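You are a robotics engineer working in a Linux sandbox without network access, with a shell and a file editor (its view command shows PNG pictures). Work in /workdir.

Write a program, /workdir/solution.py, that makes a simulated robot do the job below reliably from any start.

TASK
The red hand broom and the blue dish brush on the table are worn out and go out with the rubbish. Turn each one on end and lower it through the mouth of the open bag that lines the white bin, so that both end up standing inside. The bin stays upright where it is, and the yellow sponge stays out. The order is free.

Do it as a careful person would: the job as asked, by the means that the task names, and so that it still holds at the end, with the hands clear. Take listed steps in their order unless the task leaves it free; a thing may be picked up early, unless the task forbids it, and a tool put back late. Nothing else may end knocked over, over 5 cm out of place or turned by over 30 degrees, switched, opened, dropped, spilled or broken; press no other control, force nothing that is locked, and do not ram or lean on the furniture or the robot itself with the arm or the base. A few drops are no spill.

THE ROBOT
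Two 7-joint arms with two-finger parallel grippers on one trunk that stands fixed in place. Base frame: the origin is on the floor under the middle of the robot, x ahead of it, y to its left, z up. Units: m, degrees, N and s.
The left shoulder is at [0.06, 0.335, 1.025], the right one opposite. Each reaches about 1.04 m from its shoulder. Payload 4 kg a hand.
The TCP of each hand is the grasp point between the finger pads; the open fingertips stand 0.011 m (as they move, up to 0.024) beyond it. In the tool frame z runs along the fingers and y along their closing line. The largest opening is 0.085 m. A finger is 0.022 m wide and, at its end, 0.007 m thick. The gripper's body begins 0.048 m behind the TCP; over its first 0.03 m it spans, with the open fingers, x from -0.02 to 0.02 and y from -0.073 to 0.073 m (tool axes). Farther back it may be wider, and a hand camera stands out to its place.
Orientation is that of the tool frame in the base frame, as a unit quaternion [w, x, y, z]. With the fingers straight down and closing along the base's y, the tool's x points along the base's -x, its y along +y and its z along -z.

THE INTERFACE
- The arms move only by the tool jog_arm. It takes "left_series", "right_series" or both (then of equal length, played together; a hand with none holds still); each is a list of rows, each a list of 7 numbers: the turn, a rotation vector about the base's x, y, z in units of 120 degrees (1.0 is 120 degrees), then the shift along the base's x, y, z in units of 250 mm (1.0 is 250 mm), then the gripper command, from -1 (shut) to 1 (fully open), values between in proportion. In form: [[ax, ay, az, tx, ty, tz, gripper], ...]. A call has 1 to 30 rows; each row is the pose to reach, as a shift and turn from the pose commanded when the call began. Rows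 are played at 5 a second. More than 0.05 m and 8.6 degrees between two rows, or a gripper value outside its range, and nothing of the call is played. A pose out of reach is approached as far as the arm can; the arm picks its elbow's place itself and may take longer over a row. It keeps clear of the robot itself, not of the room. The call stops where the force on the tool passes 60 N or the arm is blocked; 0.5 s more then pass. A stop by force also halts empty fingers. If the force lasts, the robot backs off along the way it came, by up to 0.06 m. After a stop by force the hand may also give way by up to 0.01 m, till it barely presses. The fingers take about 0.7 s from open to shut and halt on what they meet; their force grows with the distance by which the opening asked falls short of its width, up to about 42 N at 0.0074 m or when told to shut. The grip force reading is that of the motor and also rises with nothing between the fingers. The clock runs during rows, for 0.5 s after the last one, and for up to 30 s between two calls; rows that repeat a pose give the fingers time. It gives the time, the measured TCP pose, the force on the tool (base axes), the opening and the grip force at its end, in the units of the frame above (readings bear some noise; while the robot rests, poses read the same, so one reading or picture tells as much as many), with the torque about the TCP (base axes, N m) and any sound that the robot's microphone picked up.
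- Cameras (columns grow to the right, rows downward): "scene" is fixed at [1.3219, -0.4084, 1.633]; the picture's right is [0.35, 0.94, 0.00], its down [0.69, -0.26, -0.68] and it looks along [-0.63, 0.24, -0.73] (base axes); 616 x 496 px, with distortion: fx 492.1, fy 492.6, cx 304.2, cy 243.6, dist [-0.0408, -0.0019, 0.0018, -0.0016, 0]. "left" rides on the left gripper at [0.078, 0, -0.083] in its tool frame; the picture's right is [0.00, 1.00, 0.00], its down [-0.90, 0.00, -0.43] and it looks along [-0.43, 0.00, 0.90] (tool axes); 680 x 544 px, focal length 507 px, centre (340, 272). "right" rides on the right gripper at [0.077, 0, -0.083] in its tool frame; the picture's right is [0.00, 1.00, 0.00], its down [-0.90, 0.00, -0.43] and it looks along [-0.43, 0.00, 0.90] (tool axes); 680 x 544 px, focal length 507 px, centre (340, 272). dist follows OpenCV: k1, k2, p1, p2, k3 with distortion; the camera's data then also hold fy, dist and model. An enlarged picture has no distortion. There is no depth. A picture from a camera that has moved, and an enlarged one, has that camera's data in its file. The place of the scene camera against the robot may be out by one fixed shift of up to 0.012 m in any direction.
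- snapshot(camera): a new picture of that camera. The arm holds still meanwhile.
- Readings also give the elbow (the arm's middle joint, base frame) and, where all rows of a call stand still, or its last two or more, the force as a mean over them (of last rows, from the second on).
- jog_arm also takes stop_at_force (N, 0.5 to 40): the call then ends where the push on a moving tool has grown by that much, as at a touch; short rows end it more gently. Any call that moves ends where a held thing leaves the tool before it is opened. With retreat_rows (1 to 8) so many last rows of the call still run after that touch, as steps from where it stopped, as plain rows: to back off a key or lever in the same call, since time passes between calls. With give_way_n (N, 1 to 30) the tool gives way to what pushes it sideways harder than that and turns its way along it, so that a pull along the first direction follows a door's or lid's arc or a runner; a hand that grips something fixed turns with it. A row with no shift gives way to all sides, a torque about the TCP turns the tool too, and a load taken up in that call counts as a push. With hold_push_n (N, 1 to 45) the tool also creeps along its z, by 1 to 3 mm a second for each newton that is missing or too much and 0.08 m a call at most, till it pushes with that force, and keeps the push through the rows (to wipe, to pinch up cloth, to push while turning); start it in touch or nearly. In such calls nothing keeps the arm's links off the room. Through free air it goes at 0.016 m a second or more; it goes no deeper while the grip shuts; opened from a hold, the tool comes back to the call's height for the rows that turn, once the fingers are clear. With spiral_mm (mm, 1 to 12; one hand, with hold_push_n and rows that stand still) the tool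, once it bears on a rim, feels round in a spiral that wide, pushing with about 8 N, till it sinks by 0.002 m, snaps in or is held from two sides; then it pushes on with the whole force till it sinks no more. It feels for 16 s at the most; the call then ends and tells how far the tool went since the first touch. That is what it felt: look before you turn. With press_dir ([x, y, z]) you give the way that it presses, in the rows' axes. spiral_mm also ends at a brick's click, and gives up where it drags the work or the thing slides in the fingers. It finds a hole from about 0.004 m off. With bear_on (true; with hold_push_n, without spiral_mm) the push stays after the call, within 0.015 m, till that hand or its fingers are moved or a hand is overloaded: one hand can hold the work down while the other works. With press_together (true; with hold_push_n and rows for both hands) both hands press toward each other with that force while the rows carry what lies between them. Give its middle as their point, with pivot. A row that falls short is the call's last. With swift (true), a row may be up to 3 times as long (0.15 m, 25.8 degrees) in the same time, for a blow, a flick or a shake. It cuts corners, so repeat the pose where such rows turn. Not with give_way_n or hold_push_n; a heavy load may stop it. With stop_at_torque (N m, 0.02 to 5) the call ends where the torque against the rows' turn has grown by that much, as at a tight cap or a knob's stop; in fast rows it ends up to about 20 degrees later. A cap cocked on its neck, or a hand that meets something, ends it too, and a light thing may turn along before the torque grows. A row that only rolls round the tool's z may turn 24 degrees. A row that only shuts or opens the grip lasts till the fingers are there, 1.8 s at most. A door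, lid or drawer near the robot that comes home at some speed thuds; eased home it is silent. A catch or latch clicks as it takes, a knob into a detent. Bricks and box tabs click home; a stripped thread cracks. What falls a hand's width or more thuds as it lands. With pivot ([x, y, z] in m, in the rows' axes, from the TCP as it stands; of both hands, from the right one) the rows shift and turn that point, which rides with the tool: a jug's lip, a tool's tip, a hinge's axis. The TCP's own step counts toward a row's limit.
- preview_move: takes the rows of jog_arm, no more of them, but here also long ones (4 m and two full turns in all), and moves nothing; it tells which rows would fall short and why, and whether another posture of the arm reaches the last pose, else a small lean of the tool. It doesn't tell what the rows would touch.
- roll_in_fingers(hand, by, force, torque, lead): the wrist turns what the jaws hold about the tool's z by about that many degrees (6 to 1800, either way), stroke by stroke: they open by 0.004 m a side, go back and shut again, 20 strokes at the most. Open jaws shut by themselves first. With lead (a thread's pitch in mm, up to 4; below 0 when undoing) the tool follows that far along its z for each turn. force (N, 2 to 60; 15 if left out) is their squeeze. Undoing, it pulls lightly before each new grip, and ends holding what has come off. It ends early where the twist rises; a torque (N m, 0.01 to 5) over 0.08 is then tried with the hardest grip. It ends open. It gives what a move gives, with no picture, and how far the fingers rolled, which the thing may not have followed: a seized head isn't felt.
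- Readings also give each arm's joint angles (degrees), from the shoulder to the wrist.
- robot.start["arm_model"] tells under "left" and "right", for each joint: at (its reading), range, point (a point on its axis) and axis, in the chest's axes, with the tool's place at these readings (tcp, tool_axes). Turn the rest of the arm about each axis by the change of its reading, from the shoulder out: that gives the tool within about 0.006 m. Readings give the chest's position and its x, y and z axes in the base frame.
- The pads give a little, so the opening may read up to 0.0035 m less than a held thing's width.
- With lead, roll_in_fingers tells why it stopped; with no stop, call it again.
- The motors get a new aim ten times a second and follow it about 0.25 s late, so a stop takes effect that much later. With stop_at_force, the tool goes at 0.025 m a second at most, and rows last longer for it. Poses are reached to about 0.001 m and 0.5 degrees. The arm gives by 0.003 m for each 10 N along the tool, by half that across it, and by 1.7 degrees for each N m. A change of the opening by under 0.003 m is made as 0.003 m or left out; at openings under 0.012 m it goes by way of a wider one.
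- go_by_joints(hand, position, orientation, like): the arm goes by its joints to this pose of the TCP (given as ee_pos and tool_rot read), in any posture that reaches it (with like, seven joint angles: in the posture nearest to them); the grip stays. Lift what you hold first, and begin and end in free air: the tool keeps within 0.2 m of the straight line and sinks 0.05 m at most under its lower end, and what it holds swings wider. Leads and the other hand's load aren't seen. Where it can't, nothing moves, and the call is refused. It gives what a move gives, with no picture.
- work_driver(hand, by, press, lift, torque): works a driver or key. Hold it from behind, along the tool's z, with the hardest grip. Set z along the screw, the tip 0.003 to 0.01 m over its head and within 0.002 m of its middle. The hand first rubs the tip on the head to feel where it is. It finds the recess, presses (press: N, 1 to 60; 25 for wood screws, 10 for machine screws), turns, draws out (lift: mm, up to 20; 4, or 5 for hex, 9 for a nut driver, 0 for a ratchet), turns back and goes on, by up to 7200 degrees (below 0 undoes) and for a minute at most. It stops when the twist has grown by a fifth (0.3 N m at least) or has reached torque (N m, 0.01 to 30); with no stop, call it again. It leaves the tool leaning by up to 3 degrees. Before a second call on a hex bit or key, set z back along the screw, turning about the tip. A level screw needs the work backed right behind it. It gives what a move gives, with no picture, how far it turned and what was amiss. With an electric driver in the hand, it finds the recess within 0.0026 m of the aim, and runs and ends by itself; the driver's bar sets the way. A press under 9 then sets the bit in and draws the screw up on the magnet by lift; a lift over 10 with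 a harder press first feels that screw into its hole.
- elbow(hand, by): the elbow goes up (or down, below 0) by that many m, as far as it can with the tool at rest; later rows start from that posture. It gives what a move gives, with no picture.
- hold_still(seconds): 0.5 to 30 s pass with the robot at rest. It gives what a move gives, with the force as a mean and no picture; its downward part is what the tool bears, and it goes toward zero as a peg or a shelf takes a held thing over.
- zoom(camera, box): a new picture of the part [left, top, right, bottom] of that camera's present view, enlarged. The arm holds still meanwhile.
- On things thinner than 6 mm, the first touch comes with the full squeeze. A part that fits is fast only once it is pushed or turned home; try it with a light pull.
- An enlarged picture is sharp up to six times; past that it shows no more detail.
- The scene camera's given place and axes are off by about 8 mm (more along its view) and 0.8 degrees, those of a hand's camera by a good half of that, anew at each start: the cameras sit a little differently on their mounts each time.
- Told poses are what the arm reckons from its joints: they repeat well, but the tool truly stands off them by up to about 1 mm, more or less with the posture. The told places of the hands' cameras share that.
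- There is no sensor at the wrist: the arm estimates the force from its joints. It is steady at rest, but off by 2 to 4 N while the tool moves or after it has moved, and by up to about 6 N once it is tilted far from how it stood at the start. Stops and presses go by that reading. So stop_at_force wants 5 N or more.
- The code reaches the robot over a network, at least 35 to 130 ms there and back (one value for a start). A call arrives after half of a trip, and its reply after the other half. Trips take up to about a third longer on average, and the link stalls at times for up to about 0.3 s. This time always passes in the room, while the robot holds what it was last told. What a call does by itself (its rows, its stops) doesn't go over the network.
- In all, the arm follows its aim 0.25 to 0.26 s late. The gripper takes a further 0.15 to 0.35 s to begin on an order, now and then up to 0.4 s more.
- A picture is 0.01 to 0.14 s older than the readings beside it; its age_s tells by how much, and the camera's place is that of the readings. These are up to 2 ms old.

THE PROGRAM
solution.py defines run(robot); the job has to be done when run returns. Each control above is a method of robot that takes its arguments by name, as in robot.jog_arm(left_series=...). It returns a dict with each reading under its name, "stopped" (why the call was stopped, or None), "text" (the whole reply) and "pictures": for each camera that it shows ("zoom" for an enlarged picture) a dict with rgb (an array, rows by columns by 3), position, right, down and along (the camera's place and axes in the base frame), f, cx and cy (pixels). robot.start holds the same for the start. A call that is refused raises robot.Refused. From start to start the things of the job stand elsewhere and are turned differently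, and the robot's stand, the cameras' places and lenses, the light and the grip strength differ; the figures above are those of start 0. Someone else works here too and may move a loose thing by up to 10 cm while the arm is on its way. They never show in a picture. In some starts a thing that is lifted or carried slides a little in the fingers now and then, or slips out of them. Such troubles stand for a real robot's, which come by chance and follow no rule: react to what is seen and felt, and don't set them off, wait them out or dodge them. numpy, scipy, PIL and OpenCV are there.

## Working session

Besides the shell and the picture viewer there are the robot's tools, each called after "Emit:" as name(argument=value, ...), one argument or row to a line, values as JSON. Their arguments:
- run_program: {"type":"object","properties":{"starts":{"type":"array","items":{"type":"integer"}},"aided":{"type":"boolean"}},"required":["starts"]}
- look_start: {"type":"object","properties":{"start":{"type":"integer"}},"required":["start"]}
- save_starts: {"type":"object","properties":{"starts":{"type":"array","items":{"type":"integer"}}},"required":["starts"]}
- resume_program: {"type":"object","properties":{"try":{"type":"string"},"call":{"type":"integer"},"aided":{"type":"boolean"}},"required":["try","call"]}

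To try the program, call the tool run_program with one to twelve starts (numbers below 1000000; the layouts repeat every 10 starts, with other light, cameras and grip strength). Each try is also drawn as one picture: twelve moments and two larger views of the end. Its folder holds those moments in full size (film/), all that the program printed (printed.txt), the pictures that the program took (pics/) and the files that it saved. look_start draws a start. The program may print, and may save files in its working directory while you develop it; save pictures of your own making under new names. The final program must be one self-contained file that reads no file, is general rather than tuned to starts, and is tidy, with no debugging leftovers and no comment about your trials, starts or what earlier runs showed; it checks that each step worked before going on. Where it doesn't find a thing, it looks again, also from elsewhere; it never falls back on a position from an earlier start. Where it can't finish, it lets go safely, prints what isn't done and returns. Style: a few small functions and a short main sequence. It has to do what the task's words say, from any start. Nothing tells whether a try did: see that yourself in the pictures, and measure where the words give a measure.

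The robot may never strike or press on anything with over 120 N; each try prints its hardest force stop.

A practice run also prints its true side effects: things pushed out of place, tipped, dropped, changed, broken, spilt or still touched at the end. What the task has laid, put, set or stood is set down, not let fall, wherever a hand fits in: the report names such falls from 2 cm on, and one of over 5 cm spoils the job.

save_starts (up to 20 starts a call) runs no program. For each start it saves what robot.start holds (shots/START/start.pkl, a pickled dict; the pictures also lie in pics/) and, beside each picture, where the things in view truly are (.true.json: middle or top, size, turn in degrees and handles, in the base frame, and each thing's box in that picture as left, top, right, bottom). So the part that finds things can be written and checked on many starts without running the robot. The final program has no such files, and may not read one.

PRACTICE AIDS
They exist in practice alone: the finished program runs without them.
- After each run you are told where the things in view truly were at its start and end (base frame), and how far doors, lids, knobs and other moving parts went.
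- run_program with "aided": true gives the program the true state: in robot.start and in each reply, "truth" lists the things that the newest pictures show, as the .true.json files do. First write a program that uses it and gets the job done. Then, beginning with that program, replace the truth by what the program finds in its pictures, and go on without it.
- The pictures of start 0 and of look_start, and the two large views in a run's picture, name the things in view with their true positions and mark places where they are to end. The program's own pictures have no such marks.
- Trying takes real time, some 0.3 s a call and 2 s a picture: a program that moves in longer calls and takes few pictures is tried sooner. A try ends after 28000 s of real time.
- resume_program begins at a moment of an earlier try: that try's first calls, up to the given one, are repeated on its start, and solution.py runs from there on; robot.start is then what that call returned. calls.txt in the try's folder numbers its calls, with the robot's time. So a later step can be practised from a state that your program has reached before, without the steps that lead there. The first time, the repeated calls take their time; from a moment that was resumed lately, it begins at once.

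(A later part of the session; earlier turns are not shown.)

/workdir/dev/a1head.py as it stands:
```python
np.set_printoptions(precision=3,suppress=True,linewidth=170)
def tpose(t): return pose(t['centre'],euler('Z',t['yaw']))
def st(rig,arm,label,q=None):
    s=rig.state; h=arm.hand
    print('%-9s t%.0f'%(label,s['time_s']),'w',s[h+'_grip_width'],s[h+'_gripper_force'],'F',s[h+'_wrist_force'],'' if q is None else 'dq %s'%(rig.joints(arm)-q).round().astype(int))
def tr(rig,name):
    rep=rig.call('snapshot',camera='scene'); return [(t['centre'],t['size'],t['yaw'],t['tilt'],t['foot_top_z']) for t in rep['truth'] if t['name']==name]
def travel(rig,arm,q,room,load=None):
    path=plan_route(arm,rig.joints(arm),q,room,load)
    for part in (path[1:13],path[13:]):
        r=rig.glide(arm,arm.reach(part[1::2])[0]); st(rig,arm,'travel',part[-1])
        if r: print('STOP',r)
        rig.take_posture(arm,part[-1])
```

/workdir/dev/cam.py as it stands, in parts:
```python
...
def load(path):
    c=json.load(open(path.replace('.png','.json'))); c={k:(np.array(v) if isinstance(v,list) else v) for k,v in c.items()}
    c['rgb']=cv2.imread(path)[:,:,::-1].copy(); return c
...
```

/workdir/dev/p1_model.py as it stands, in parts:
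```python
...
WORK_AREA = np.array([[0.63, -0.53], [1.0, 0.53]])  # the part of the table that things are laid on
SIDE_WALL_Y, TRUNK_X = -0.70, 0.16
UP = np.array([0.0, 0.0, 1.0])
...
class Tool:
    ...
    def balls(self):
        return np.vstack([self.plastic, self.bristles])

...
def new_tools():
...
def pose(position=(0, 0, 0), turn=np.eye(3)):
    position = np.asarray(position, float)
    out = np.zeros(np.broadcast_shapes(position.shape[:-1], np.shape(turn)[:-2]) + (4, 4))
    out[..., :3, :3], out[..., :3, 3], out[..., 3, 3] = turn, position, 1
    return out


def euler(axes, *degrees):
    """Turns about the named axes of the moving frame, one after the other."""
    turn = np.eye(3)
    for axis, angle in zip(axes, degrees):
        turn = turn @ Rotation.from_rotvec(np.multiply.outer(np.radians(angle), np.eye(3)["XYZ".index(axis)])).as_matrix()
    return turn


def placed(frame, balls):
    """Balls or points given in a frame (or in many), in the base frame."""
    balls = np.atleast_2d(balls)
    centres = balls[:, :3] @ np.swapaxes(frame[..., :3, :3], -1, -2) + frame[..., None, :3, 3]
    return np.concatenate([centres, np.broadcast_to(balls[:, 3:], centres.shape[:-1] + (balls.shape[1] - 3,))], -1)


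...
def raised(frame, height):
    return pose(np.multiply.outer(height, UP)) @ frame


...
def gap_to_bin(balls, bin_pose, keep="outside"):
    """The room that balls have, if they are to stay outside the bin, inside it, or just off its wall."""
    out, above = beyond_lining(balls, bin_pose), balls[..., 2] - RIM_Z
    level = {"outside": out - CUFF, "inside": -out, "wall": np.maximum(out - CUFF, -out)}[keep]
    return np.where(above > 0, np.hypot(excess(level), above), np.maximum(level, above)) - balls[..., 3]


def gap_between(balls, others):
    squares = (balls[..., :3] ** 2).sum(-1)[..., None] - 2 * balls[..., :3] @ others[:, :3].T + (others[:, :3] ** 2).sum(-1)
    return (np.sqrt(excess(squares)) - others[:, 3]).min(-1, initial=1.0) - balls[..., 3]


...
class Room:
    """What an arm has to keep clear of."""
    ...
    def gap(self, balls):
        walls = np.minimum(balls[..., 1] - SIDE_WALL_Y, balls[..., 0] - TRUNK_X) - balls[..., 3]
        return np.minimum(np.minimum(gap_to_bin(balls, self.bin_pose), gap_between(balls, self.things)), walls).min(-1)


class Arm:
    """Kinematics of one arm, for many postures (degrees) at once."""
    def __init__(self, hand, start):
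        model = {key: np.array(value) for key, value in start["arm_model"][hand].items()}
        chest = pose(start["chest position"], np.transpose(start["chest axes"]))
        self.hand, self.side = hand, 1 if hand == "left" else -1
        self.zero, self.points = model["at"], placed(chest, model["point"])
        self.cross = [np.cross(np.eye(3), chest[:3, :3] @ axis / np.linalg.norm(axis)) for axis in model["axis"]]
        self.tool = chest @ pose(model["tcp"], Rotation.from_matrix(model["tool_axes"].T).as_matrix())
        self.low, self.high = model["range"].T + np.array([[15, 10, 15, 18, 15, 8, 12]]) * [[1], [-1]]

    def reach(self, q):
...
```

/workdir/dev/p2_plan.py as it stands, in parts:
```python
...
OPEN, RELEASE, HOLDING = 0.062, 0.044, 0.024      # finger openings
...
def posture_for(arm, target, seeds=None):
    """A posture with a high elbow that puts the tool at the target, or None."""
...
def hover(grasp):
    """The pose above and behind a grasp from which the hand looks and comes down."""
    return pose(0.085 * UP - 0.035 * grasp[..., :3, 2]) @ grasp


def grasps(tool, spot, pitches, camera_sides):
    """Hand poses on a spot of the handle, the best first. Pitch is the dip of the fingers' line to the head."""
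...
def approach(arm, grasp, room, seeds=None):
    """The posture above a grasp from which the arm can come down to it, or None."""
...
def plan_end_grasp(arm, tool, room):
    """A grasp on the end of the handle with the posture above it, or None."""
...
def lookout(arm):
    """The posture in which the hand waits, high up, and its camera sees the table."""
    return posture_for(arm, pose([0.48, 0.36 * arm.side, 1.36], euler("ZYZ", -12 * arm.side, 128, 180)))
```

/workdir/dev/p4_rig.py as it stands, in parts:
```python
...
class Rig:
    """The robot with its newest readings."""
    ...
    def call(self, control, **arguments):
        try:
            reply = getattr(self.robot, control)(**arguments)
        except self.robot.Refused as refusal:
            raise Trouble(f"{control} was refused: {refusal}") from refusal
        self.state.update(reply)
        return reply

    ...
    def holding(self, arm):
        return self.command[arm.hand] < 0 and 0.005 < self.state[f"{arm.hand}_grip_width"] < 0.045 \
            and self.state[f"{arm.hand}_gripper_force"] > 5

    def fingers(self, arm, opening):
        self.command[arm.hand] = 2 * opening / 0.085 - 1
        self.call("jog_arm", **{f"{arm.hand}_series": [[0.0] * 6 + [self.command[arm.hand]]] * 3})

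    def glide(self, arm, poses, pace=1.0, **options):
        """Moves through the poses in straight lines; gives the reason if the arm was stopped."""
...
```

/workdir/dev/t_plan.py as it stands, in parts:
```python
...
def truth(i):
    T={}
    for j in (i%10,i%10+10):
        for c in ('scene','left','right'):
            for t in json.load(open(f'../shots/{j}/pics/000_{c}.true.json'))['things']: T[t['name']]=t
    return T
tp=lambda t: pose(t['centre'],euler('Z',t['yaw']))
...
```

Emit:
run_program(
  starts=[3,7],
  aided=true,
)

```text
start 3: the program ran to its end; ended at 94 s after 61 calls; force stops 0; side effects: none; picture: runs/006_start3/film.png
truly, at the start (base frame, m): hand brush middle [0.741, 0.443, 0.789], turned -30.0 degrees; dish brush middle [0.731, -0.364, 0.77], turned -5.0 degrees; rubbish bin middle [0.715, 0.143, 0.93], turned -180.0 degrees
truly, at the end (base frame, m): hand brush middle [0.741, 0.443, 0.789], turned -30.0 degrees; dish brush middle [0.731, -0.364, 0.77], turned -5.0 degrees
travel    t6 w 0.0851 0.1 F [0.2, -0.4, 0.2] dq [-22   1 -38  -1  18   1 -17]
travel    t14 w 0.0851 0.1 F [1.4, 0.3, 1.1] dq [-23   1 -14   0  -9   3   7]
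travel    t22 w 0.0851 0.0 F [-0.8, 0.9, -0.9] dq [-11  -1 -23  -1  18   2 -11]
travel    t30 w 0.0851 0.0 F [-0.7, 0.4, -2.1] dq [ 9 -1  5  0  4 -1 -3]
route gap -0.25738589287439834
travel    t56 w 0.0851 0.1 F [-1.0, -1.6, -2.4] dq [-3 -1 -6  0  8  1 -6]
travel    t64 w 0.0851 0.1 F [-2.6, 1.1, 0.0] dq [ 3  0  2  0  2  0 -1]
route gap -0.25677735314866174
travel    t87 w 0.0851 0.1 F [1.5, 1.1, 0.2] dq [ -8  -3 -14  -1   4  -5  -5]
travel    t94 w 0.0851 0.0 F [2.5, 0.8, 2.2] dq [3 0 2 0 1 0 0]

start 7: the program ran to its end; ended at 93 s after 62 calls; force stops 0; side effects: none; picture: runs/006_start7/film.png
truly, at the start (base frame, m): hand brush middle [0.886, 0.31, 0.789], turned -93.0 degrees; dish brush middle [0.801, -0.3, 0.77], turned -87.0 degrees; rubbish bin middle [0.825, 0.0, 0.93], turned 90.0 degrees
truly, at the end (base frame, m): hand brush middle [0.886, 0.31, 0.789], turned -93.0 degrees; dish brush middle [0.801, -0.3, 0.77], turned -87.0 degrees
travel    t6 w 0.0851 0.1 F [0.4, -2.0, -3.3] dq [-21   0 -36  -1  17   1 -16]
travel    t14 w 0.0851 0.0 F [0.7, -3.5, -1.4] dq [-21   1 -13   0  -9   3   7]
travel    t22 w 0.0851 0.1 F [-0.2, 1.7, -0.3] dq [ -8   2 -17  -1  11   2  -8]
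travel    t29 w 0.0851 0.2 F [-0.1, -0.4, 0.8] dq [-15   1  -9   0  -6   2   4]
route gap -0.2500204800617564
travel    t51 w 0.0851 0.1 F [0.1, -0.5, -0.3] dq [ -5   0 -17  -1  14  -1  -4]
travel    t59 w 0.0851 0.1 F [-0.5, -0.6, 1.3] dq [ 7 -1  4  0  3 -1 -2]
route gap -0.25620037699545734
travel    t86 w 0.0851 0.1 F [0.2, -4.1, -2.2] dq [-2 -1 -5  1  4 -2 -2]
travel    t93 w 0.0851 0.1 F [0.6, -1.8, -1.3] dq [-5  0 -3  0 -2  1  1]
```

```bash
cd /workdir; sed -n '47,56p' runs/005_start3/calls.txt | tr '\n' ';'; echo; sed -n '14,24p' runs/005_start7/calls.txt | tr '\n' ';'; cat > solution.py <<'E'
def run(robot):
    s=robot.start; print(s['time_s'],s['left_ee_pos'],s['left_tool_rot'],s['right_ee_pos'],s['right_tool_rot'])
    for k in range(2):
        print([(t['name'],t['centre'],t['yaw'],t['tilt']) for t in robot.snapshot(camera='scene')['truth'] if 'brush' in t['name']]); robot.hold_still(seconds=1)
E
```

```text
47 105.4 s snapshot;48 107.0 s jog_arm;49 109.0 s jog_arm;50 110.6 s jog_arm;51 110.9 s snapshot;52 116.1 s jog_arm;53 121.4 s jog_arm;54 123.0 s jog_arm;55 123.1 s snapshot;56 123.2 s snapshot;
14 34.6 s jog_arm;15 39.8 s jog_arm;16 41.6 s jog_arm;17 44.9 s jog_arm;18 46.4 s jog_arm;19 48.3 s jog_arm;20 49.9 s jog_arm;21 49.9 s snapshot;22 52.6 s jog_arm;23 54.3 s jog_arm;24 55.8 s jog_arm;
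```

Emit:
resume_program(
  try="005_start3",
  call=44,
  aided=true,
)

```text
start 3: the program ran to its end; ended at 103 s after 4 calls; force stops 0; side effects: none; picture: runs/007_start3/film.png
truly, at the start (base frame, m): hand brush middle [0.741, 0.443, 0.789], turned -30.0 degrees; dish brush middle [0.731, -0.364, 0.77], turned -5.0 degrees; rubbish bin middle [0.715, 0.143, 0.93], turned -180.0 degrees
truly, at the end (base frame, m): hand brush middle [0.741, 0.443, 0.789], turned -30.0 degrees; dish brush middle [0.804, 0.117, 0.861], turned 127.0 degrees
99.7 [0.7868, 0.7067, 1.0731] [0.18, 0.621, 0.655, 0.39] [0.4808, -0.3599, 1.3598] [-0.042, 0.894, 0.094, 0.436]
[('hand brush', [0.741, 0.443, 0.789], -30.0, 0), ('dish brush', [0.804, 0.117, 0.861], 127.0, 107)]
[('hand brush', [0.741, 0.443, 0.789], -30.0, 0), ('dish brush', [0.804, 0.117, 0.861], 127.0, 107)]
```

Emit:
resume_program(
  try="005_start7",
  call=15,
  aided=true,
)

```text
start 7: the program ran to its end; ended at 43 s after 4 calls; force stops 0; side effects: none; picture: runs/008_start7/film.png
truly, at the start (base frame, m): hand brush middle [0.886, 0.31, 0.789], turned -93.0 degrees; dish brush middle [0.801, -0.3, 0.77], turned -87.0 degrees; rubbish bin middle [0.825, 0.0, 0.93], turned 90.0 degrees
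truly, at the end (base frame, m): hand brush middle [0.886, 0.31, 0.789], turned -93.0 degrees; dish brush middle [0.801, -0.3, 0.77], turned -87.0 degrees; sponge middle [0.975, -0.3, 0.766], turned 90.0 degrees
39.8 [0.4801, 0.36, 1.3595] [0.045, 0.894, -0.094, 0.436] [0.6899, -0.5141, 0.9139] [0.19, 0.915, 0.343, -0.091]
[('hand brush', [0.886, 0.31, 0.789], -93.0, 0), ('dish brush', [0.801, -0.3, 0.77], -87.0, 0)]
[('hand brush', [0.886, 0.31, 0.789], -93.0, 0), ('dish brush', [0.801, -0.3, 0.77], -87.0, 0)]
```

Emit:
resume_program(
  try="005_start3",
  call=45,
  aided=true,
)

```text
start 3: the program ran to its end; ended at 107 s after 4 calls; force stops 0; side effects: none; picture: runs/009_start3/film.png
truly, at the start (base frame, m): hand brush middle [0.741, 0.443, 0.789], turned -30.0 degrees; dish brush middle [0.731, -0.364, 0.77], turned -5.0 degrees; rubbish bin middle [0.715, 0.143, 0.93], turned -180.0 degrees
truly, at the end (base frame, m): hand brush middle [0.701, 0.344, 0.78], turned -21.0 degrees; dish brush middle [0.804, 0.117, 0.861], turned 127.0 degrees; rubbish bin middle [0.715, 0.143, 0.93], turned -180.0 degrees
103.5 [0.6198, 0.5128, 0.9247] [0.391, 0.233, 0.884, -0.101] [0.4808, -0.3598, 1.3598] [-0.042, 0.894, 0.094, 0.436]
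[('hand brush', [0.701, 0.344, 0.78], -21.0, 177), ('dish brush', [0.804, 0.117, 0.861], 127.0, 107)]
[('hand brush', [0.701, 0.344, 0.78], -21.0, 177), ('dish brush', [0.804, 0.117, 0.861], 127.0, 107)]
```

Emit:
resume_program(
  try="005_start7",
  call=16,
  aided=true,
)

```text
start 7: the program ran to its end; ended at 45 s after 4 calls; force stops 0; side effects: none; picture: runs/010_start7/film.png
truly, at the start (base frame, m): hand brush middle [0.886, 0.31, 0.789], turned -93.0 degrees; dish brush middle [0.801, -0.3, 0.77], turned -87.0 degrees; rubbish bin middle [0.825, 0.0, 0.93], turned 90.0 degrees
truly, at the end (base frame, m): hand brush middle [0.886, 0.31, 0.789], turned -93.0 degrees; dish brush middle [0.801, -0.3, 0.77], turned -87.0 degrees; sponge middle [0.975, -0.3, 0.766], turned 90.0 degrees
41.6 [0.4801, 0.3601, 1.3595] [0.045, 0.894, -0.094, 0.436] [0.7636, -0.4434, 1.0928] [0.226, 0.857, 0.456, 0.08]
[('hand brush', [0.886, 0.31, 0.789], -93.0, 0), ('dish brush', [0.801, -0.3, 0.77], -87.0, 0)]
[('hand brush', [0.886, 0.31, 0.789], -93.0, 0), ('dish brush', [0.801, -0.3, 0.77], -87.0, 0)]
```

```bash
ls /workdir/dev /workdir/runs
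```

```text
/workdir/dev:
a1.py
a1head.py
a2.py
base.py
cam.py
e1.py
e2.py
feas.py
mont.py
p1_model.py
p2_plan.py
p4_rig.py
spy.py
t_plan.py

/workdir/runs:
002_start3
003_start3
004_start3
005_start3
005_start7
006_start3
006_start7
007_start3
008_start7
009_start3
010_start7
```

Emit:
resume_program(
  try="005_start7",
  call=17,
  aided=true,
)

```text
start 7: the program ran to its end; ended at 48 s after 4 calls; force stops 0; side effects: none; picture: runs/011_start7/film.png
truly, at the start (base frame, m): hand brush middle [0.886, 0.31, 0.789], turned -93.0 degrees; dish brush middle [0.801, -0.3, 0.77], turned -87.0 degrees; rubbish bin middle [0.825, 0.0, 0.93], turned 90.0 degrees
truly, at the end (base frame, m): hand brush middle [0.886, 0.31, 0.789], turned -93.0 degrees; dish brush middle [0.801, -0.3, 0.77], turned -87.0 degrees; sponge middle [0.975, -0.3, 0.766], turned 90.0 degrees; rubbish bin middle [0.825, 0.0, 0.93], turned 90.0 degrees
44.9 [0.48, 0.3601, 1.3596] [0.045, 0.894, -0.094, 0.436] [0.7932, -0.3156, 0.9003] [0.068, 0.685, 0.722, 0.074]
[('hand brush', [0.886, 0.31, 0.789], -93.0, 0), ('dish brush', [0.801, -0.3, 0.77], -87.0, 0)]
[('hand brush', [0.886, 0.31, 0.789], -93.0, 0), ('dish brush', [0.801, -0.3, 0.77], -87.0, 0)]
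```

```bash
cd /workdir; sed -n '4,9p' runs/005_start7/printed.txt | cut -c1-200; sed -n '10,18p' runs/005_start7/calls.txt | tr '\n' ';'; ls runs/005_start3/film runs/010_start7 | tr '\n' ' '
```

```text
travel    t32 w 0.0851 0.2 F [-0.8, -1.0, 1.9] dq [11 -1  6  0  5 -1 -4]
travel    t42 w 0.0621 0.0 F [1.5, 0.4, 0.7] dq [-1  0 -4  0  3  0 -1]
travel    t45 w 0.0621 0.0 F [-1.3, -1.7, 1.1] dq [ 0  0  1 -1 -2  1  1]
None
neck      t48 w 0.0 21.2 F [0.6, 0.2, 0.3] 
[([0.711, -0.249, 0.762], [0.25, 0.05, 0.039], -98.0, 165, [0.72, 0.805])]
10 24.6 s go_by_joints;11 29.2 s jog_arm;12 31.5 s jog_arm;13 31.6 s snapshot;14 34.6 s jog_arm;15 39.8 s jog_arm;16 41.6 s jog_arm;17 44.9 s jog_arm;18 46.4 s jog_arm;runs/005_start3/film: 00_0s.png 01_18s.png 02_30s.png 03_47s.png 04_54s.png 05_69s.png 06_77s.png 07_97s.png 08_109s.png 09_123s.png 10_132s.png 11_154s.png  runs/010_start7: calls.txt film film.png pics printed.txt solution.py 
```

Emit:
resume_program(
  try="005_start7",
  call=18,
  aided=true,
)

```text
start 7: the program ran to its end; ended at 50 s after 4 calls; force stops 0; side effects: none; picture: runs/012_start7/film.png
truly, at the start (base frame, m): hand brush middle [0.886, 0.31, 0.789], turned -93.0 degrees; dish brush middle [0.801, -0.3, 0.77], turned -87.0 degrees; rubbish bin middle [0.825, 0.0, 0.93], turned 90.0 degrees
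truly, at the end (base frame, m): hand brush middle [0.886, 0.31, 0.789], turned -93.0 degrees; dish brush middle [0.711, -0.249, 0.762], turned -98.0 degrees; sponge middle [0.975, -0.3, 0.766], turned 90.0 degrees; rubbish bin middle [0.825, 0.0, 0.93], turned 90.0 degrees
46.4 [0.48, 0.3599, 1.3595] [0.045, 0.894, -0.094, 0.436] [0.7995, -0.3152, 0.781] [0.071, 0.685, 0.722, 0.075]
[('hand brush', [0.886, 0.31, 0.789], -93.0, 0), ('dish brush', [0.749, -0.261, 0.771], -95.0, 95)]
[('hand brush', [0.886, 0.31, 0.789], -93.0, 0), ('dish brush', [0.711, -0.249, 0.762], -98.0, 165)]
```

Emit:
resume_program(
  try="005_start7",
  call=19,
  aided=true,
)

```text
start 7: the program ran to its end; ended at 52 s after 4 calls; force stops 0; side effects: none; picture: runs/013_start7/film.png
truly, at the start (base frame, m): hand brush middle [0.886, 0.31, 0.789], turned -93.0 degrees; dish brush middle [0.801, -0.3, 0.77], turned -87.0 degrees; rubbish bin middle [0.825, 0.0, 0.93], turned 90.0 degrees
truly, at the end (base frame, m): hand brush middle [0.886, 0.31, 0.789], turned -93.0 degrees; dish brush middle [0.711, -0.249, 0.762], turned -98.0 degrees; sponge middle [0.975, -0.3, 0.766], turned 90.0 degrees; rubbish bin middle [0.825, 0.0, 0.93], turned 90.0 degrees
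48.3 [0.48, 0.3601, 1.3596] [0.045, 0.894, -0.094, 0.436] [0.8008, -0.3151, 0.7825] [0.076, 0.684, 0.721, 0.078]
[('hand brush', [0.886, 0.31, 0.789], -93.0, 0), ('dish brush', [0.711, -0.249, 0.762], -98.0, 165)]
[('hand brush', [0.886, 0.31, 0.789], -93.0, 0), ('dish brush', [0.711, -0.249, 0.762], -98.0, 165)]
```

```bash
cd /workdir/dev; python3 - <<'E'
s=open('p1_model.py').read()
s=s.replace("SIDE_WALL_Y, TRUNK_X = -0.70, 0.16","SIDE_WALL_Y = -0.70")
s=s.replace('''        walls = np.minimum(balls[..., 1] - SIDE_WALL_Y, balls[..., 0] - TRUNK_X) - balls[..., 3]
        return np.minimum(np.minimum(gap_to_bin(balls, self.bin_pose), gap_between(balls, self.things)), walls).min(-1)
''','''        wall = balls[..., 1] - balls[..., 3] - SIDE_WALL_Y
        return np.min([wall, gap_to_bin(balls, self.bin_pose), gap_between(balls, self.things)], (0, -1))
''')
open('p1_model.py','w').write(s)
E
cat > a3.py <<'E'
def run(robot):
    rig=Rig(robot); arm=rig.arms[0]; n='hand brush'
    rig.glide(arm,[pose([-0.03,0,0.12])@rig.tool(arm)])
    B=pose([0.73,0.05,0])
    travel(rig,arm,lookout(arm),Room(B,np.zeros((0,4))))
    tool=new_tools()[1]
    for k in range(3):
        t=[t for t in rig.call('snapshot',camera='scene')['truth'] if t['name']==n][0]; print(t)
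        tool.pose=tpose(t)@pose(turn=euler('XY',180,-3) if t['tilt']>150 else np.eye(3))
        B=[tpose(t) for t in rig.state['truth'] if t['name']=='rubbish bin' and 'centre' in t]; B=B[0] if B else pose([0.825,0,0.93],euler('Z',90))
        room=Room(B,np.zeros((0,4))); grasp,q=plan_end_grasp(arm,tool,room)
        rig.fingers(arm,OPEN); travel(rig,arm,q,Room(B,placed(tool.pose,tool.outline))); rig.glide(arm,[grasp],0.6); rig.fingers(arm,0); st(rig,arm,'shut')
        if rig.holding(arm): break
        rig.fingers(arm,OPEN); rig.glide(arm,[hover(grasp)])
    def show(l):
        F=rig.tool(arm); c=tr(rig,n)[0]; loc=(np.linalg.inv(F)@np.r_[c[0],1])[:3]
        print(l,'t',rig.state['time_s'],'tilt',c[3],'z',c[4],'centre in tool',loc,'alpha %.0f'%np.degrees(np.arctan2(loc[0],loc[2])),'w',rig.state['left_grip_width'],'T',rig.state['left_torque'])
    show('start')
    for h in (0.05,0.1,0.15,0.2,0.25,0.3): rig.glide(arm,[raised(grasp,h)],0.5); show('up %.2f'%h)
    rig.call('hold_still',seconds=3); show('wait')
    F=rig.tool(arm)
    for a in (-15,-30,-45,-30,0,15): print(rig.glide(arm,[F@pose(turn=euler('Y',a))],0.6) or '',end=''); show('pitch %d'%a)
E
cat p1_model.py p2_plan.py p4_rig.py a1head.py a3.py | sed "s/st(rig,arm,'travel',part\[-1\])/pass/" > ../solution.py
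```

```text
(no output)
```

Emit:
run_program(
  starts=[3,11],
  aided=true,
)

```text
start 3: the program ran to its end; ended at 46 s after 38 calls; force stops 0; side effects: hand brush is still touched; picture: runs/014_start3/film.png
truly, at the start (base frame, m): hand brush middle [0.741, 0.443, 0.789], turned -30.0 degrees; dish brush middle [0.731, -0.364, 0.77], turned -5.0 degrees; rubbish bin middle [0.715, 0.143, 0.93], turned -180.0 degrees
truly, at the end (base frame, m): hand brush middle [0.613, 0.516, 1.019], turned 151.0 degrees; dish brush middle [0.731, -0.364, 0.77], turned -5.0 degrees; rubbish bin middle [0.715, 0.143, 0.93], turned -180.0 degrees
{'name': 'hand brush', 'centre': [0.741, 0.443, 0.789], 'size': [0.284, 0.036, 0.078], 'yaw': -30.0, 'tilt': 0, 'foot_top_z': [0.75, 0.828], 'handles': [[0.667, 0.486, 0.813]]}
shut      t25 w 0.0221 34.8 F [1.1, -0.7, 1.7] 
start t 24.8 tilt 0 z [0.75, 0.828] centre in tool [-0.056  0.001  0.102] alpha -29 w 0.0221 T [0.01, 0.29, -0.02]
up 0.05 t 26.1 tilt 13 z [0.748, 0.889] centre in tool [-0.037  0.001  0.111] alpha -18 w 0.0221 T [-0.05, 0.05, -0.15]
up 0.10 t 27.4 tilt 28 z [0.747, 0.948] centre in tool [-0.013  0.001  0.116] alpha -6 w 0.0221 T [0.13, 0.17, -0.13]
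up 0.15 t 28.6 tilt 48 z [0.745, 1.007] centre in tool [0.019 0.001 0.113] alpha 9 w 0.0221 T [-0.06, 0.2, -0.28]
up 0.20 t 30.1 tilt 70 z [0.766, 1.059] centre in tool [0.051 0.001 0.097] alpha 28 w 0.0221 T [0.02, 0.06, -0.3]
up 0.25 t 31.4 tilt 69 z [0.816, 1.11] centre in tool [0.052 0.001 0.097] alpha 28 w 0.0221 T [0.11, 0.02, -0.1]
up 0.30 t 32.7 tilt 70 z [0.866, 1.159] centre in tool [0.052 0.001 0.097] alpha 28 w 0.0221 T [0.05, 0.37, -0.5]
wait t 36.4 tilt 70 z [0.865, 1.159] centre in tool [0.052 0.001 0.097] alpha 28 w 0.0221 T [0.02, 0.41, -0.54]
pitch -15 t 38.0 tilt 57 z [0.884, 1.165] centre in tool [0.055 0.001 0.094] alpha 30 w 0.0221 T [0.18, 0.52, -0.25]
pitch -30 t 39.5 tilt 60 z [0.885, 1.17] centre in tool [0.074 0.001 0.073] alpha 46 w 0.0221 T [-0.06, 0.25, -0.46]
pitch -45 t 41.0 tilt 52 z [0.901, 1.174] centre in tool [0.081 0.001 0.061] alpha 53 w 0.0221 T [0.18, 0.24, -0.57]
pitch -30 t 42.5 tilt 68 z [0.877, 1.17] centre in tool [0.081 0.001 0.061] alpha 53 w 0.0221 T [-0.09, -0.14, -0.31]
pitch 0 t 44.7 tilt 98 z [0.87, 1.162] centre in tool [0.08  0.001 0.06 ] alpha 53 w 0.0221 T [0.13, 0.09, -0.14]
pitch 15 t 46.2 tilt 112 z [0.873, 1.166] centre in tool [0.081 0.    0.062] alpha 53 w 0.0221 T [0.02, 0.12, -0.2]

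start 11: the program ran to its end; ended at 49 s after 38 calls; force stops 0; side effects: hand brush is still touched; picture: runs/014_start11/film.png
truly, at the start (base frame, m): hand brush middle [0.715, 0.398, 0.789], turned 18.0 degrees; dish brush middle [0.772, -0.419, 0.77], turned -2.0 degrees; rubbish bin middle [0.825, 0.0, 0.93], turned 90.0 degrees
truly, at the end (base frame, m): hand brush middle [0.698, 0.393, 1.048], turned 18.0 degrees; dish brush middle [0.772, -0.419, 0.77], turned -2.0 degrees; rubbish bin middle [0.825, 0.0, 0.93], turned 90.0 degrees
{'name': 'hand brush', 'centre': [0.715, 0.398, 0.789], 'size': [0.284, 0.036, 0.078], 'yaw': 18.0, 'tilt': 0, 'foot_top_z': [0.75, 0.828], 'handles': [[0.635, 0.372, 0.813]]}
shut      t24 w 0.022 45.1 F [-1.1, 1.4, -0.6] 
start t 23.5 tilt 0 z [0.75, 0.828] centre in tool [-0.07   0.     0.094] alpha -37 w 0.022 T [-0.07, -0.16, 0.02]
up 0.05 t 24.8 tilt 0 z [0.798, 0.878] centre in tool [-0.07   0.001  0.095] alpha -37 w 0.022 T [-0.07, 0.73, 0.2]
up 0.10 t 26.9 tilt 3 z [0.837, 0.93] centre in tool [-0.065  0.     0.098] alpha -34 w 0.022 T [0.09, 0.57, -0.05]
up 0.15 t 28.4 tilt 3 z [0.887, 0.981] centre in tool [-0.065  0.001  0.098] alpha -34 w 0.022 T [-0.19, 0.24, -0.21]
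up 0.20 t 30.3 tilt 3 z [0.934, 1.029] centre in tool [-0.064  0.001  0.099] alpha -33 w 0.022 T [0.16, 0.15, 0.11]
up 0.25 t 31.5 tilt 4 z [0.984, 1.08] centre in tool [-0.064  0.001  0.099] alpha -33 w 0.022 T [-0.07, 0.2, -0.08]
up 0.30 t 33.5 tilt 4 z [1.033, 1.129] centre in tool [-0.064  0.     0.099] alpha -33 w 0.022 T [-0.1, 0.6, 0.13]
wait t 37.0 tilt 4 z [1.032, 1.129] centre in tool [-0.064  0.001  0.099] alpha -33 w 0.022 T [-0.11, 0.6, 0.13]
pitch -15 t 39.3 tilt 11 z [1.047, 1.176] centre in tool [-0.063  0.001  0.1  ] alpha -32 w 0.022 T [0.11, 0.13, 0.11]
pitch -30 t 40.9 tilt 25 z [1.046, 1.235] centre in tool [-0.063  0.     0.1  ] alpha -32 w 0.022 T [-0.07, 0.53, 0.15]
pitch -45 t 42.3 tilt 40 z [1.05, 1.291] centre in tool [-0.063 -0.001  0.1  ] alpha -32 w 0.022 T [-0.04, 0.18, 0.34]
pitch -30 t 44.5 tilt 24 z [1.046, 1.232] centre in tool [-0.063 -0.     0.101] alpha -32 w 0.022 T [-0.17, 0.51, 0.15]
pitch 0 t 47.1 tilt 7 z [1.022, 1.132] centre in tool [-0.06   0.001  0.102] alpha -31 w 0.022 T [0.17, 0.19, 0.07]
pitch 15 t 48.5 tilt 22 z [0.958, 1.138] centre in tool [-0.058  0.     0.103] alpha -30 w 0.022 T [-0.15, 0.36, -0.04]
```

Emit:
resume_program(
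  try="005_start3",
  call=45,
  aided=true,
)

```text
start 3: the program ran to its end; ended at 147 s after 37 calls; force stops 0; side effects: hand brush is still touched; picture: runs/015_start3/film.png
truly, at the start (base frame, m): hand brush middle [0.741, 0.443, 0.789], turned -30.0 degrees; dish brush middle [0.731, -0.364, 0.77], turned -5.0 degrees; rubbish bin middle [0.715, 0.143, 0.93], turned -180.0 degrees
truly, at the end (base frame, m): hand brush middle [0.699, 0.346, 1.047], turned -21.0 degrees; dish brush middle [0.804, 0.117, 0.861], turned 127.0 degrees; rubbish bin middle [0.715, 0.143, 0.93], turned -180.0 degrees
{'name': 'hand brush', 'centre': [0.701, 0.344, 0.78], 'size': [0.284, 0.036, 0.078], 'yaw': -21.0, 'tilt': 177, 'foot_top_z': [0.733, 0.827], 'handles': [[0.62, 0.374, 0.761]]}
shut      t125 w 0.0221 35.2 F [0.4, -1.5, 2.9] 
start t 124.9 tilt 177 z [0.733, 0.827] centre in tool [-0.089  0.     0.075] alpha -50 w 0.0221 T [0.38, 0.28, 0.06]
up 0.05 t 126.2 tilt 176 z [0.778, 0.877] centre in tool [-0.09   0.001  0.074] alpha -51 w 0.0221 T [0.24, 0.3, -0.12]
up 0.10 t 127.5 tilt 178 z [0.836, 0.926] centre in tool [-0.089  0.001  0.074] alpha -50 w 0.0221 T [0.3, 0.49, -0.23]
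up 0.15 t 129.6 tilt 177 z [0.884, 0.977] centre in tool [-0.09   0.001  0.074] alpha -51 w 0.0221 T [0.11, 0.55, -0.06]
up 0.20 t 130.9 tilt 177 z [0.933, 1.027] centre in tool [-0.089 -0.     0.073] alpha -51 w 0.0221 T [0.15, 0.62, -0.45]
up 0.25 t 132.2 tilt 177 z [0.985, 1.078] centre in tool [-0.089  0.001  0.074] alpha -50 w 0.0221 T [-0.05, 0.37, -0.11]
up 0.30 t 133.7 tilt 177 z [1.033, 1.127] centre in tool [-0.09   0.     0.074] alpha -51 w 0.0221 T [0.08, 0.49, -0.06]
wait t 137.4 tilt 177 z [1.032, 1.127] centre in tool [-0.09   0.     0.074] alpha -51 w 0.0221 T [0.09, 0.5, -0.08]
pitch -15 t 138.8 tilt 169 z [1.043, 1.173] centre in tool [-0.089  0.001  0.074] alpha -50 w 0.0221 T [-0.05, 0.58, -0.29]
pitch -30 t 140.5 tilt 154 z [1.039, 1.233] centre in tool [-0.089  0.001  0.074] alpha -50 w 0.0221 T [0.09, 0.62, -0.31]
pitch -45 t 142.0 tilt 139 z [1.037, 1.282] centre in tool [-0.089  0.002  0.075] alpha -50 w 0.0221 T [-0.16, 0.41, -0.46]
pitch -30 t 143.7 tilt 154 z [1.039, 1.232] centre in tool [-0.089  0.001  0.075] alpha -50 w 0.0221 T [0.08, 0.4, 0.16]
pitch 0 t 145.8 tilt 176 z [1.028, 1.127] centre in tool [-0.089  0.001  0.076] alpha -50 w 0.0221 T [0.4, 0.49, 0.12]
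pitch 15 t 147.3 tilt 160 z [0.962, 1.132] centre in tool [-0.089  0.001  0.076] alpha -49 w 0.0221 T [-0.3, 0.37, -0.05]
```

```bash
cd /workdir/dev; cat > a4.py <<'E'
def run(robot):
    rig=Rig(robot); arm=rig.arms[0]; n='hand brush'
    rig.glide(arm,[pose([-0.03,0,0.12])@rig.tool(arm)])
    B=pose([0.825,0,0.93],euler('Z',90)); tool=new_tools()[1]; first=True
    rig.call('snapshot',camera='scene')
    def now():
        return [t for t in rig.state['truth'] if t['name']==n][0]
    for pitch,x in product((42,54),(-0.118,-0.108,-0.098,-0.085)):
        out=[]
        for up in (-0.005,0.002,0.009,0.015):
            t=now()
            if t['tilt']>10: print('fell over',t); return
            tool.pose=tpose(t); grasp=raised(grasps(tool,(x,0,0.025),(pitch,),(0,))[0],up)
            if first:
                rig.fingers(arm,OPEN); travel(rig,arm,approach(arm,grasp,Room(B,np.zeros((0,4)))),Room(B,placed(tool.pose,tool.outline))); first=False
                rig.glide(arm,[grasp],0.6); t=now(); 
                if np.linalg.norm(np.array(t['centre'])-tool.pose[:3,3])>0.01: print('moved'); return
            rig.glide(arm,[grasp],0.6); rig.fingers(arm,0); f=rig.state['left_gripper_force']; w=rig.state['left_grip_width']
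            rig.glide(arm,[raised(grasp,0.04)],0.5); t=now(); out.append('%2d(%.4f)'%(t['tilt'],w))
            rig.glide(arm,[grasp],0.5); rig.fingers(arm,0.045)
        print(pitch,x,f,*out)
E
cat p1_model.py p2_plan.py p4_rig.py a1head.py a4.py | sed "s/st(rig,arm,'travel',part\[-1\])/pass/" > ../solution.py
```

```text
(no output)
```

Emit:
run_program(
  starts=[11,21,31,41],
  aided=true,
)

```text
start 11: the program crashed; ended at 3 s after 3 calls; force stops 0; side effects: none; picture: runs/016_start11/film.png
truly, at the start (base frame, m): hand brush middle [0.715, 0.398, 0.789], turned 18.0 degrees; dish brush middle [0.772, -0.419, 0.77], turned -2.0 degrees; rubbish bin middle [0.825, 0.0, 0.93], turned 90.0 degrees
truly, at the end (base frame, m): hand brush middle [0.715, 0.398, 0.789], turned 18.0 degrees; dish brush middle [0.772, -0.419, 0.77], turned -2.0 degrees; rubbish bin middle [0.825, 0.0, 0.93], turned 90.0 degrees
Traceback (most recent call last):
  File "solution.py", line 498, in run
    rig.fingers(arm,OPEN); travel(rig,arm,approach(arm,grasp,Room(B,np.zeros((0,4)))),Room(B,placed(tool.pose,tool.outline))); first=False
                           ~~~~~~^^^^^^^^^^^^^^^^^^^^^^^^^^^^^^^^^^^^^^^^^^^^^^^^^^^^^^^^^^^^^^^^^^^^^^^^^^^^^^^^^^^^^^^^^^^^
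  File "solution.py", line 479, in travel
    path=plan_route(arm,rig.joints(arm),q,room,load)
  File "solution.py", line 371, in plan_route
    line = q0 + share * (q1 - q0)
                         ~~~^~~~
TypeError: unsupported operand type(s) for -: 'NoneType' and 'float'

start 21: the program crashed; ended at 3 s after 3 calls; force stops 0; side effects: none; picture: runs/016_start21/film.png
truly, at the start (base frame, m): hand brush middle [0.715, 0.398, 0.789], turned 18.0 degrees; dish brush middle [0.772, -0.419, 0.77], turned -2.0 degrees; rubbish bin middle [0.825, 0.0, 0.93], turned 90.0 degrees
truly, at the end (base frame, m): hand brush middle [0.715, 0.398, 0.789], turned 18.0 degrees; dish brush middle [0.772, -0.419, 0.77], turned -2.0 degrees; rubbish bin middle [0.825, 0.0, 0.93], turned 90.0 degrees
Traceback (most recent call last):
  File "solution.py", line 498, in run
    rig.fingers(arm,OPEN); travel(rig,arm,approach(arm,grasp,Room(B,np.zeros((0,4)))),Room(B,placed(tool.pose,tool.outline))); first=False
                           ~~~~~~^^^^^^^^^^^^^^^^^^^^^^^^^^^^^^^^^^^^^^^^^^^^^^^^^^^^^^^^^^^^^^^^^^^^^^^^^^^^^^^^^^^^^^^^^^^^
  File "solution.py", line 479, in travel
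    path=plan_route(arm,rig.joints(arm),q,room,load)
  File "solution.py", line 371, in plan_route
    line = q0 + share * (q1 - q0)
                         ~~~^~~~
TypeError: unsupported operand type(s) for -: 'NoneType' and 'float'

start 31: the program crashed; ended at 3 s after 3 calls; force stops 0; side effects: none; picture: runs/016_start31/film.png
truly, at the start (base frame, m): hand brush middle [0.715, 0.399, 0.789], turned 18.0 degrees; dish brush middle [0.772, -0.419, 0.77], turned -2.0 degrees
truly, at the end (base frame, m): hand brush middle [0.715, 0.399, 0.789], turned 18.0 degrees; dish brush middle [0.772, -0.419, 0.77], turned -2.0 degrees
Traceback (most recent call last):
  File "solution.py", line 498, in run
    rig.fingers(arm,OPEN); travel(rig,arm,approach(arm,grasp,Room(B,np.zeros((0,4)))),Room(B,placed(tool.pose,tool.outline))); first=False
                           ~~~~~~^^^^^^^^^^^^^^^^^^^^^^^^^^^^^^^^^^^^^^^^^^^^^^^^^^^^^^^^^^^^^^^^^^^^^^^^^^^^^^^^^^^^^^^^^^^^
  File "solution.py", line 479, in travel
    path=plan_route(arm,rig.joints(arm),q,room,load)
  File "solution.py", line 371, in plan_route
    line = q0 + share * (q1 - q0)
                         ~~~^~~~
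TypeError: unsupported operand type(s) for -: 'NoneType' and 'float'

start 41: the program crashed; ended at 3 s after 3 calls; force stops 0; side effects: none; picture: runs/016_start41/film.png
truly, at the start (base frame, m): hand brush middle [0.715, 0.398, 0.789], turned 18.0 degrees; dish brush middle [0.772, -0.419, 0.77], turned -2.0 degrees; rubbish bin middle [0.825, 0.0, 0.93], turned 90.0 degrees
truly, at the end (base frame, m): hand brush middle [0.715, 0.398, 0.789], turned 18.0 degrees; dish brush middle [0.772, -0.419, 0.77], turned -2.0 degrees; rubbish bin middle [0.825, 0.0, 0.93], turned 90.0 degrees
Traceback (most recent call last):
  File "solution.py", line 498, in run
    rig.fingers(arm,OPEN); travel(rig,arm,approach(arm,grasp,Room(B,np.zeros((0,4)))),Room(B,placed(tool.pose,tool.outline))); first=False
                           ~~~~~~^^^^^^^^^^^^^^^^^^^^^^^^^^^^^^^^^^^^^^^^^^^^^^^^^^^^^^^^^^^^^^^^^^^^^^^^^^^^^^^^^^^^^^^^^^^^
  File "solution.py", line 479, in travel
    path=plan_route(arm,rig.joints(arm),q,room,load)
  File "solution.py", line 371, in plan_route
    line = q0 + share * (q1 - q0)
                         ~~~^~~~
TypeError: unsupported operand type(s) for -: 'NoneType' and 'float'
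```

```bash
cd /workdir/dev; python3 - <<'E'
s=open('p1_model.py').read()
s=s.replace('''        self.low, self.high = model["range"].T + np.array([[15, 10, 15, 18, 15, 8, 12]]) * [[1], [-1]]
''','''        self.low, self.high = model["range"].T + [[15, 10, 15, 18, 15, 8, 12], [-15, -10, -15, -6, -15, -8, -12]]
''')
open('p1_model.py','w').write(s)
E
python3 - <<'E'
exec(open('t_plan.py').read().split("if __name__")[0])
s=pickle.load(open('../shots/11/start.pkl','rb')); T=truth(1); arm=Arm('left',s); tool=new_tools()[1]; tool.pose=tp(T['hand brush']); B=tp(T['rubbish bin'])
for p in (42,54):
  for x in (-0.118,-0.085):
    g=raised(grasps(tool,(x,0,0.025),(p,),(0,))[0],-0.005); lo=posture_for(arm,g); print(lo, None if lo is None else posture_for(arm,hover(g),[lo]), approach(arm,g,Room(B,np.zeros((0,4)))) is not None)
E
cat p1_model.py p2_plan.py p4_rig.py a1head.py a4.py | sed "s/st(rig,arm,'travel',part\[-1\])/pass/" > ../solution.py
```

```text
[  5.8    43.473  -1.62  130.113 151.232  42.755   5.477] [  3.322  23.778  -7.366 131.171 129.469  29.811  29.106] True
[  3.553  44.267  -1.634 124.532 151.067  38.369   8.631] [  1.907  26.018  -5.967 125.997 129.314  26.686  31.935] True
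[  0.87   38.191  -4.045 121.421 132.11   20.166  29.381] [ 39.869  25.554  46.551 120.818 131.792  -8.939  25.78 ] True
[  0.027  39.949  -2.849 115.606 126.53   16.543  36.776] [ 33.465  27.848  41.733 115.301 137.946 -10.67   20.389] True
```

Emit:
run_program(
  starts=[21,41],
  aided=true,
)

```text
start 21: the program ran to its end; ended at 241 s after 167 calls; force stops 0; side effects: none; picture: runs/017_start21/film.png
truly, at the start (base frame, m): hand brush middle [0.715, 0.398, 0.789], turned 18.0 degrees; dish brush middle [0.772, -0.419, 0.77], turned -2.0 degrees; rubbish bin middle [0.825, 0.0, 0.93], turned 90.0 degrees
truly, at the end (base frame, m): hand brush middle [0.753, 0.357, 0.789], turned 18.0 degrees; dish brush middle [0.772, -0.419, 0.77], turned -2.0 degrees; rubbish bin middle [0.825, 0.0, 0.93], turned 90.0 degrees
42 -0.118 20.7 10(0.0221) 10(0.0221) 10(0.0221) 10(0.0221)
42 -0.108 20.8 11(0.0221) 11(0.0221) 10(0.0221) 11(0.0221)
42 -0.098 20.3  0(0.0223)  8(0.0221)  3(0.0221) 11(0.0221)
42 -0.085 20.6  1(0.0240)  6(0.0221)  1(0.0221)  7(0.0221)
54 -0.118 20.7  3(0.0221) 10(0.0221) 10(0.0221) 10(0.0221)
54 -0.108 20.9  1(0.0221) 10(0.0221) 10(0.0221) 10(0.0221)
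54 -0.098 21.1  0(0.0221) 11(0.0221) 10(0.0221)  7(0.0221)
54 -0.085 21.1  0(0.0221) 12(0.0221)  2(0.0221)  1(0.0221)

start 41: the program ran to its end; ended at 236 s after 166 calls; force stops 0; side effects: none; picture: runs/017_start41/film.png
truly, at the start (base frame, m): hand brush middle [0.715, 0.398, 0.789], turned 18.0 degrees; dish brush middle [0.772, -0.419, 0.77], turned -2.0 degrees; rubbish bin middle [0.825, 0.0, 0.93], turned 90.0 degrees
truly, at the end (base frame, m): hand brush middle [0.738, 0.399, 0.789], turned 20.0 degrees; dish brush middle [0.772, -0.419, 0.77], turned -2.0 degrees; rubbish bin middle [0.825, 0.0, 0.93], turned 90.0 degrees
42 -0.118 41.0 10(0.0220)  1(0.0220)  1(0.0220)  1(0.0220)
42 -0.108 40.6  9(0.0220)  1(0.0220)  1(0.0220)  0(0.0220)
42 -0.098 40.8  1(0.0224)  1(0.0220)  0(0.0220)  0(0.0220)
42 -0.085 40.7  1(0.0241)  0(0.0220)  1(0.0220)  0(0.0220)
54 -0.118 40.6  0(0.0220) 10(0.0220)  0(0.0220)  1(0.0220)
54 -0.108 40.7  1(0.0220)  6(0.0220)  1(0.0220)  0(0.0220)
54 -0.098 40.6  0(0.0220)  1(0.0220)  1(0.0220)  1(0.0220)
54 -0.085 40.4  1(0.0220)  1(0.0220)  4(0.0220)  0(0.0220)
```

```bash
cd /workdir/dev; sed -i 's/product((42,54),(-0.118,-0.108,-0.098,-0.085))/product((48,56,64),(-0.114,-0.104))/; s/for up in (-0.005,0.002,0.009,0.015)/for up in (-0.014,-0.011,-0.008,-0.005,-0.002)/; s/rig.glide(arm,\[raised(grasp,0.04)\],0.5); t=now()/rig.glide(arm,[raised(grasp,0.06)],0.5); rig.call("hold_still",seconds=1); t=now()/' a4.py; cat p1_model.py p2_plan.py p4_rig.py a1head.py a4.py | sed "s/st(rig,arm,'travel',part\[-1\])/pass/" > ../solution.py
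```

```text
(no output)
```

Emit:
run_program(
  starts=[21,31],
  aided=true,
)

```text
start 21: the program ran to its end; ended at 287 s after 187 calls; force stops 0; side effects: none; picture: runs/018_start21/film.png
truly, at the start (base frame, m): hand brush middle [0.715, 0.398, 0.789], turned 18.0 degrees; dish brush middle [0.772, -0.419, 0.77], turned -2.0 degrees; rubbish bin middle [0.825, 0.0, 0.93], turned 90.0 degrees
truly, at the end (base frame, m): hand brush middle [0.749, 0.38, 0.789], turned 17.0 degrees; dish brush middle [0.772, -0.419, 0.77], turned -2.0 degrees; rubbish bin middle [0.825, 0.0, 0.93], turned 90.0 degrees
48 -0.114 21.1 15(0.0216) 15(0.0216)  3(0.0221) 16(0.0221) 15(0.0221)
48 -0.104 20.3  4(0.0235)  0(0.0228)  1(0.0221)  9(0.0221) 16(0.0221)
56 -0.114 21.1 14(0.0216)  3(0.0216)  2(0.0216)  5(0.0221) 16(0.0221)
56 -0.104 20.5  0(0.0223)  1(0.0216)  1(0.0216)  1(0.0221) 16(0.0221)
64 -0.114 21.0 14(0.0216)  2(0.0216)  8(0.0216) 15(0.0216) 15(0.0221)
64 -0.104 20.7  6(0.0216)  1(0.0216)  4(0.0216)  1(0.0221)  2(0.0221)

start 31: the program ran to its end; ended at 288 s after 189 calls; force stops 0; side effects: none; picture: runs/018_start31/film.png
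truly, at the start (base frame, m): hand brush middle [0.715, 0.399, 0.789], turned 18.0 degrees; dish brush middle [0.772, -0.419, 0.77], turned -2.0 degrees
truly, at the end (base frame, m): hand brush middle [0.745, 0.384, 0.789], turned 18.0 degrees; dish brush middle [0.772, -0.419, 0.77], turned -2.0 degrees; rubbish bin middle [0.825, 0.0, 0.93], turned 90.0 degrees
48 -0.114 28.7  2(0.0216)  0(0.0216)  0(0.0220) 15(0.0220) 15(0.0220)
48 -0.104 28.3  1(0.0238)  0(0.0223)  1(0.0220)  6(0.0220) 16(0.0220)
56 -0.114 28.4  1(0.0216)  1(0.0216)  0(0.0216)  0(0.0220) 15(0.0220)
56 -0.104 28.9  1(0.0223)  1(0.0216)  0(0.0216)  0(0.0220) 16(0.0220)
64 -0.114 29.0  1(0.0216)  0(0.0216)  1(0.0216)  0(0.0216)  1(0.0220)
64 -0.104 29.1  0(0.0216)  0(0.0216)  0(0.0216)  0(0.0216)  1(0.0220)
```

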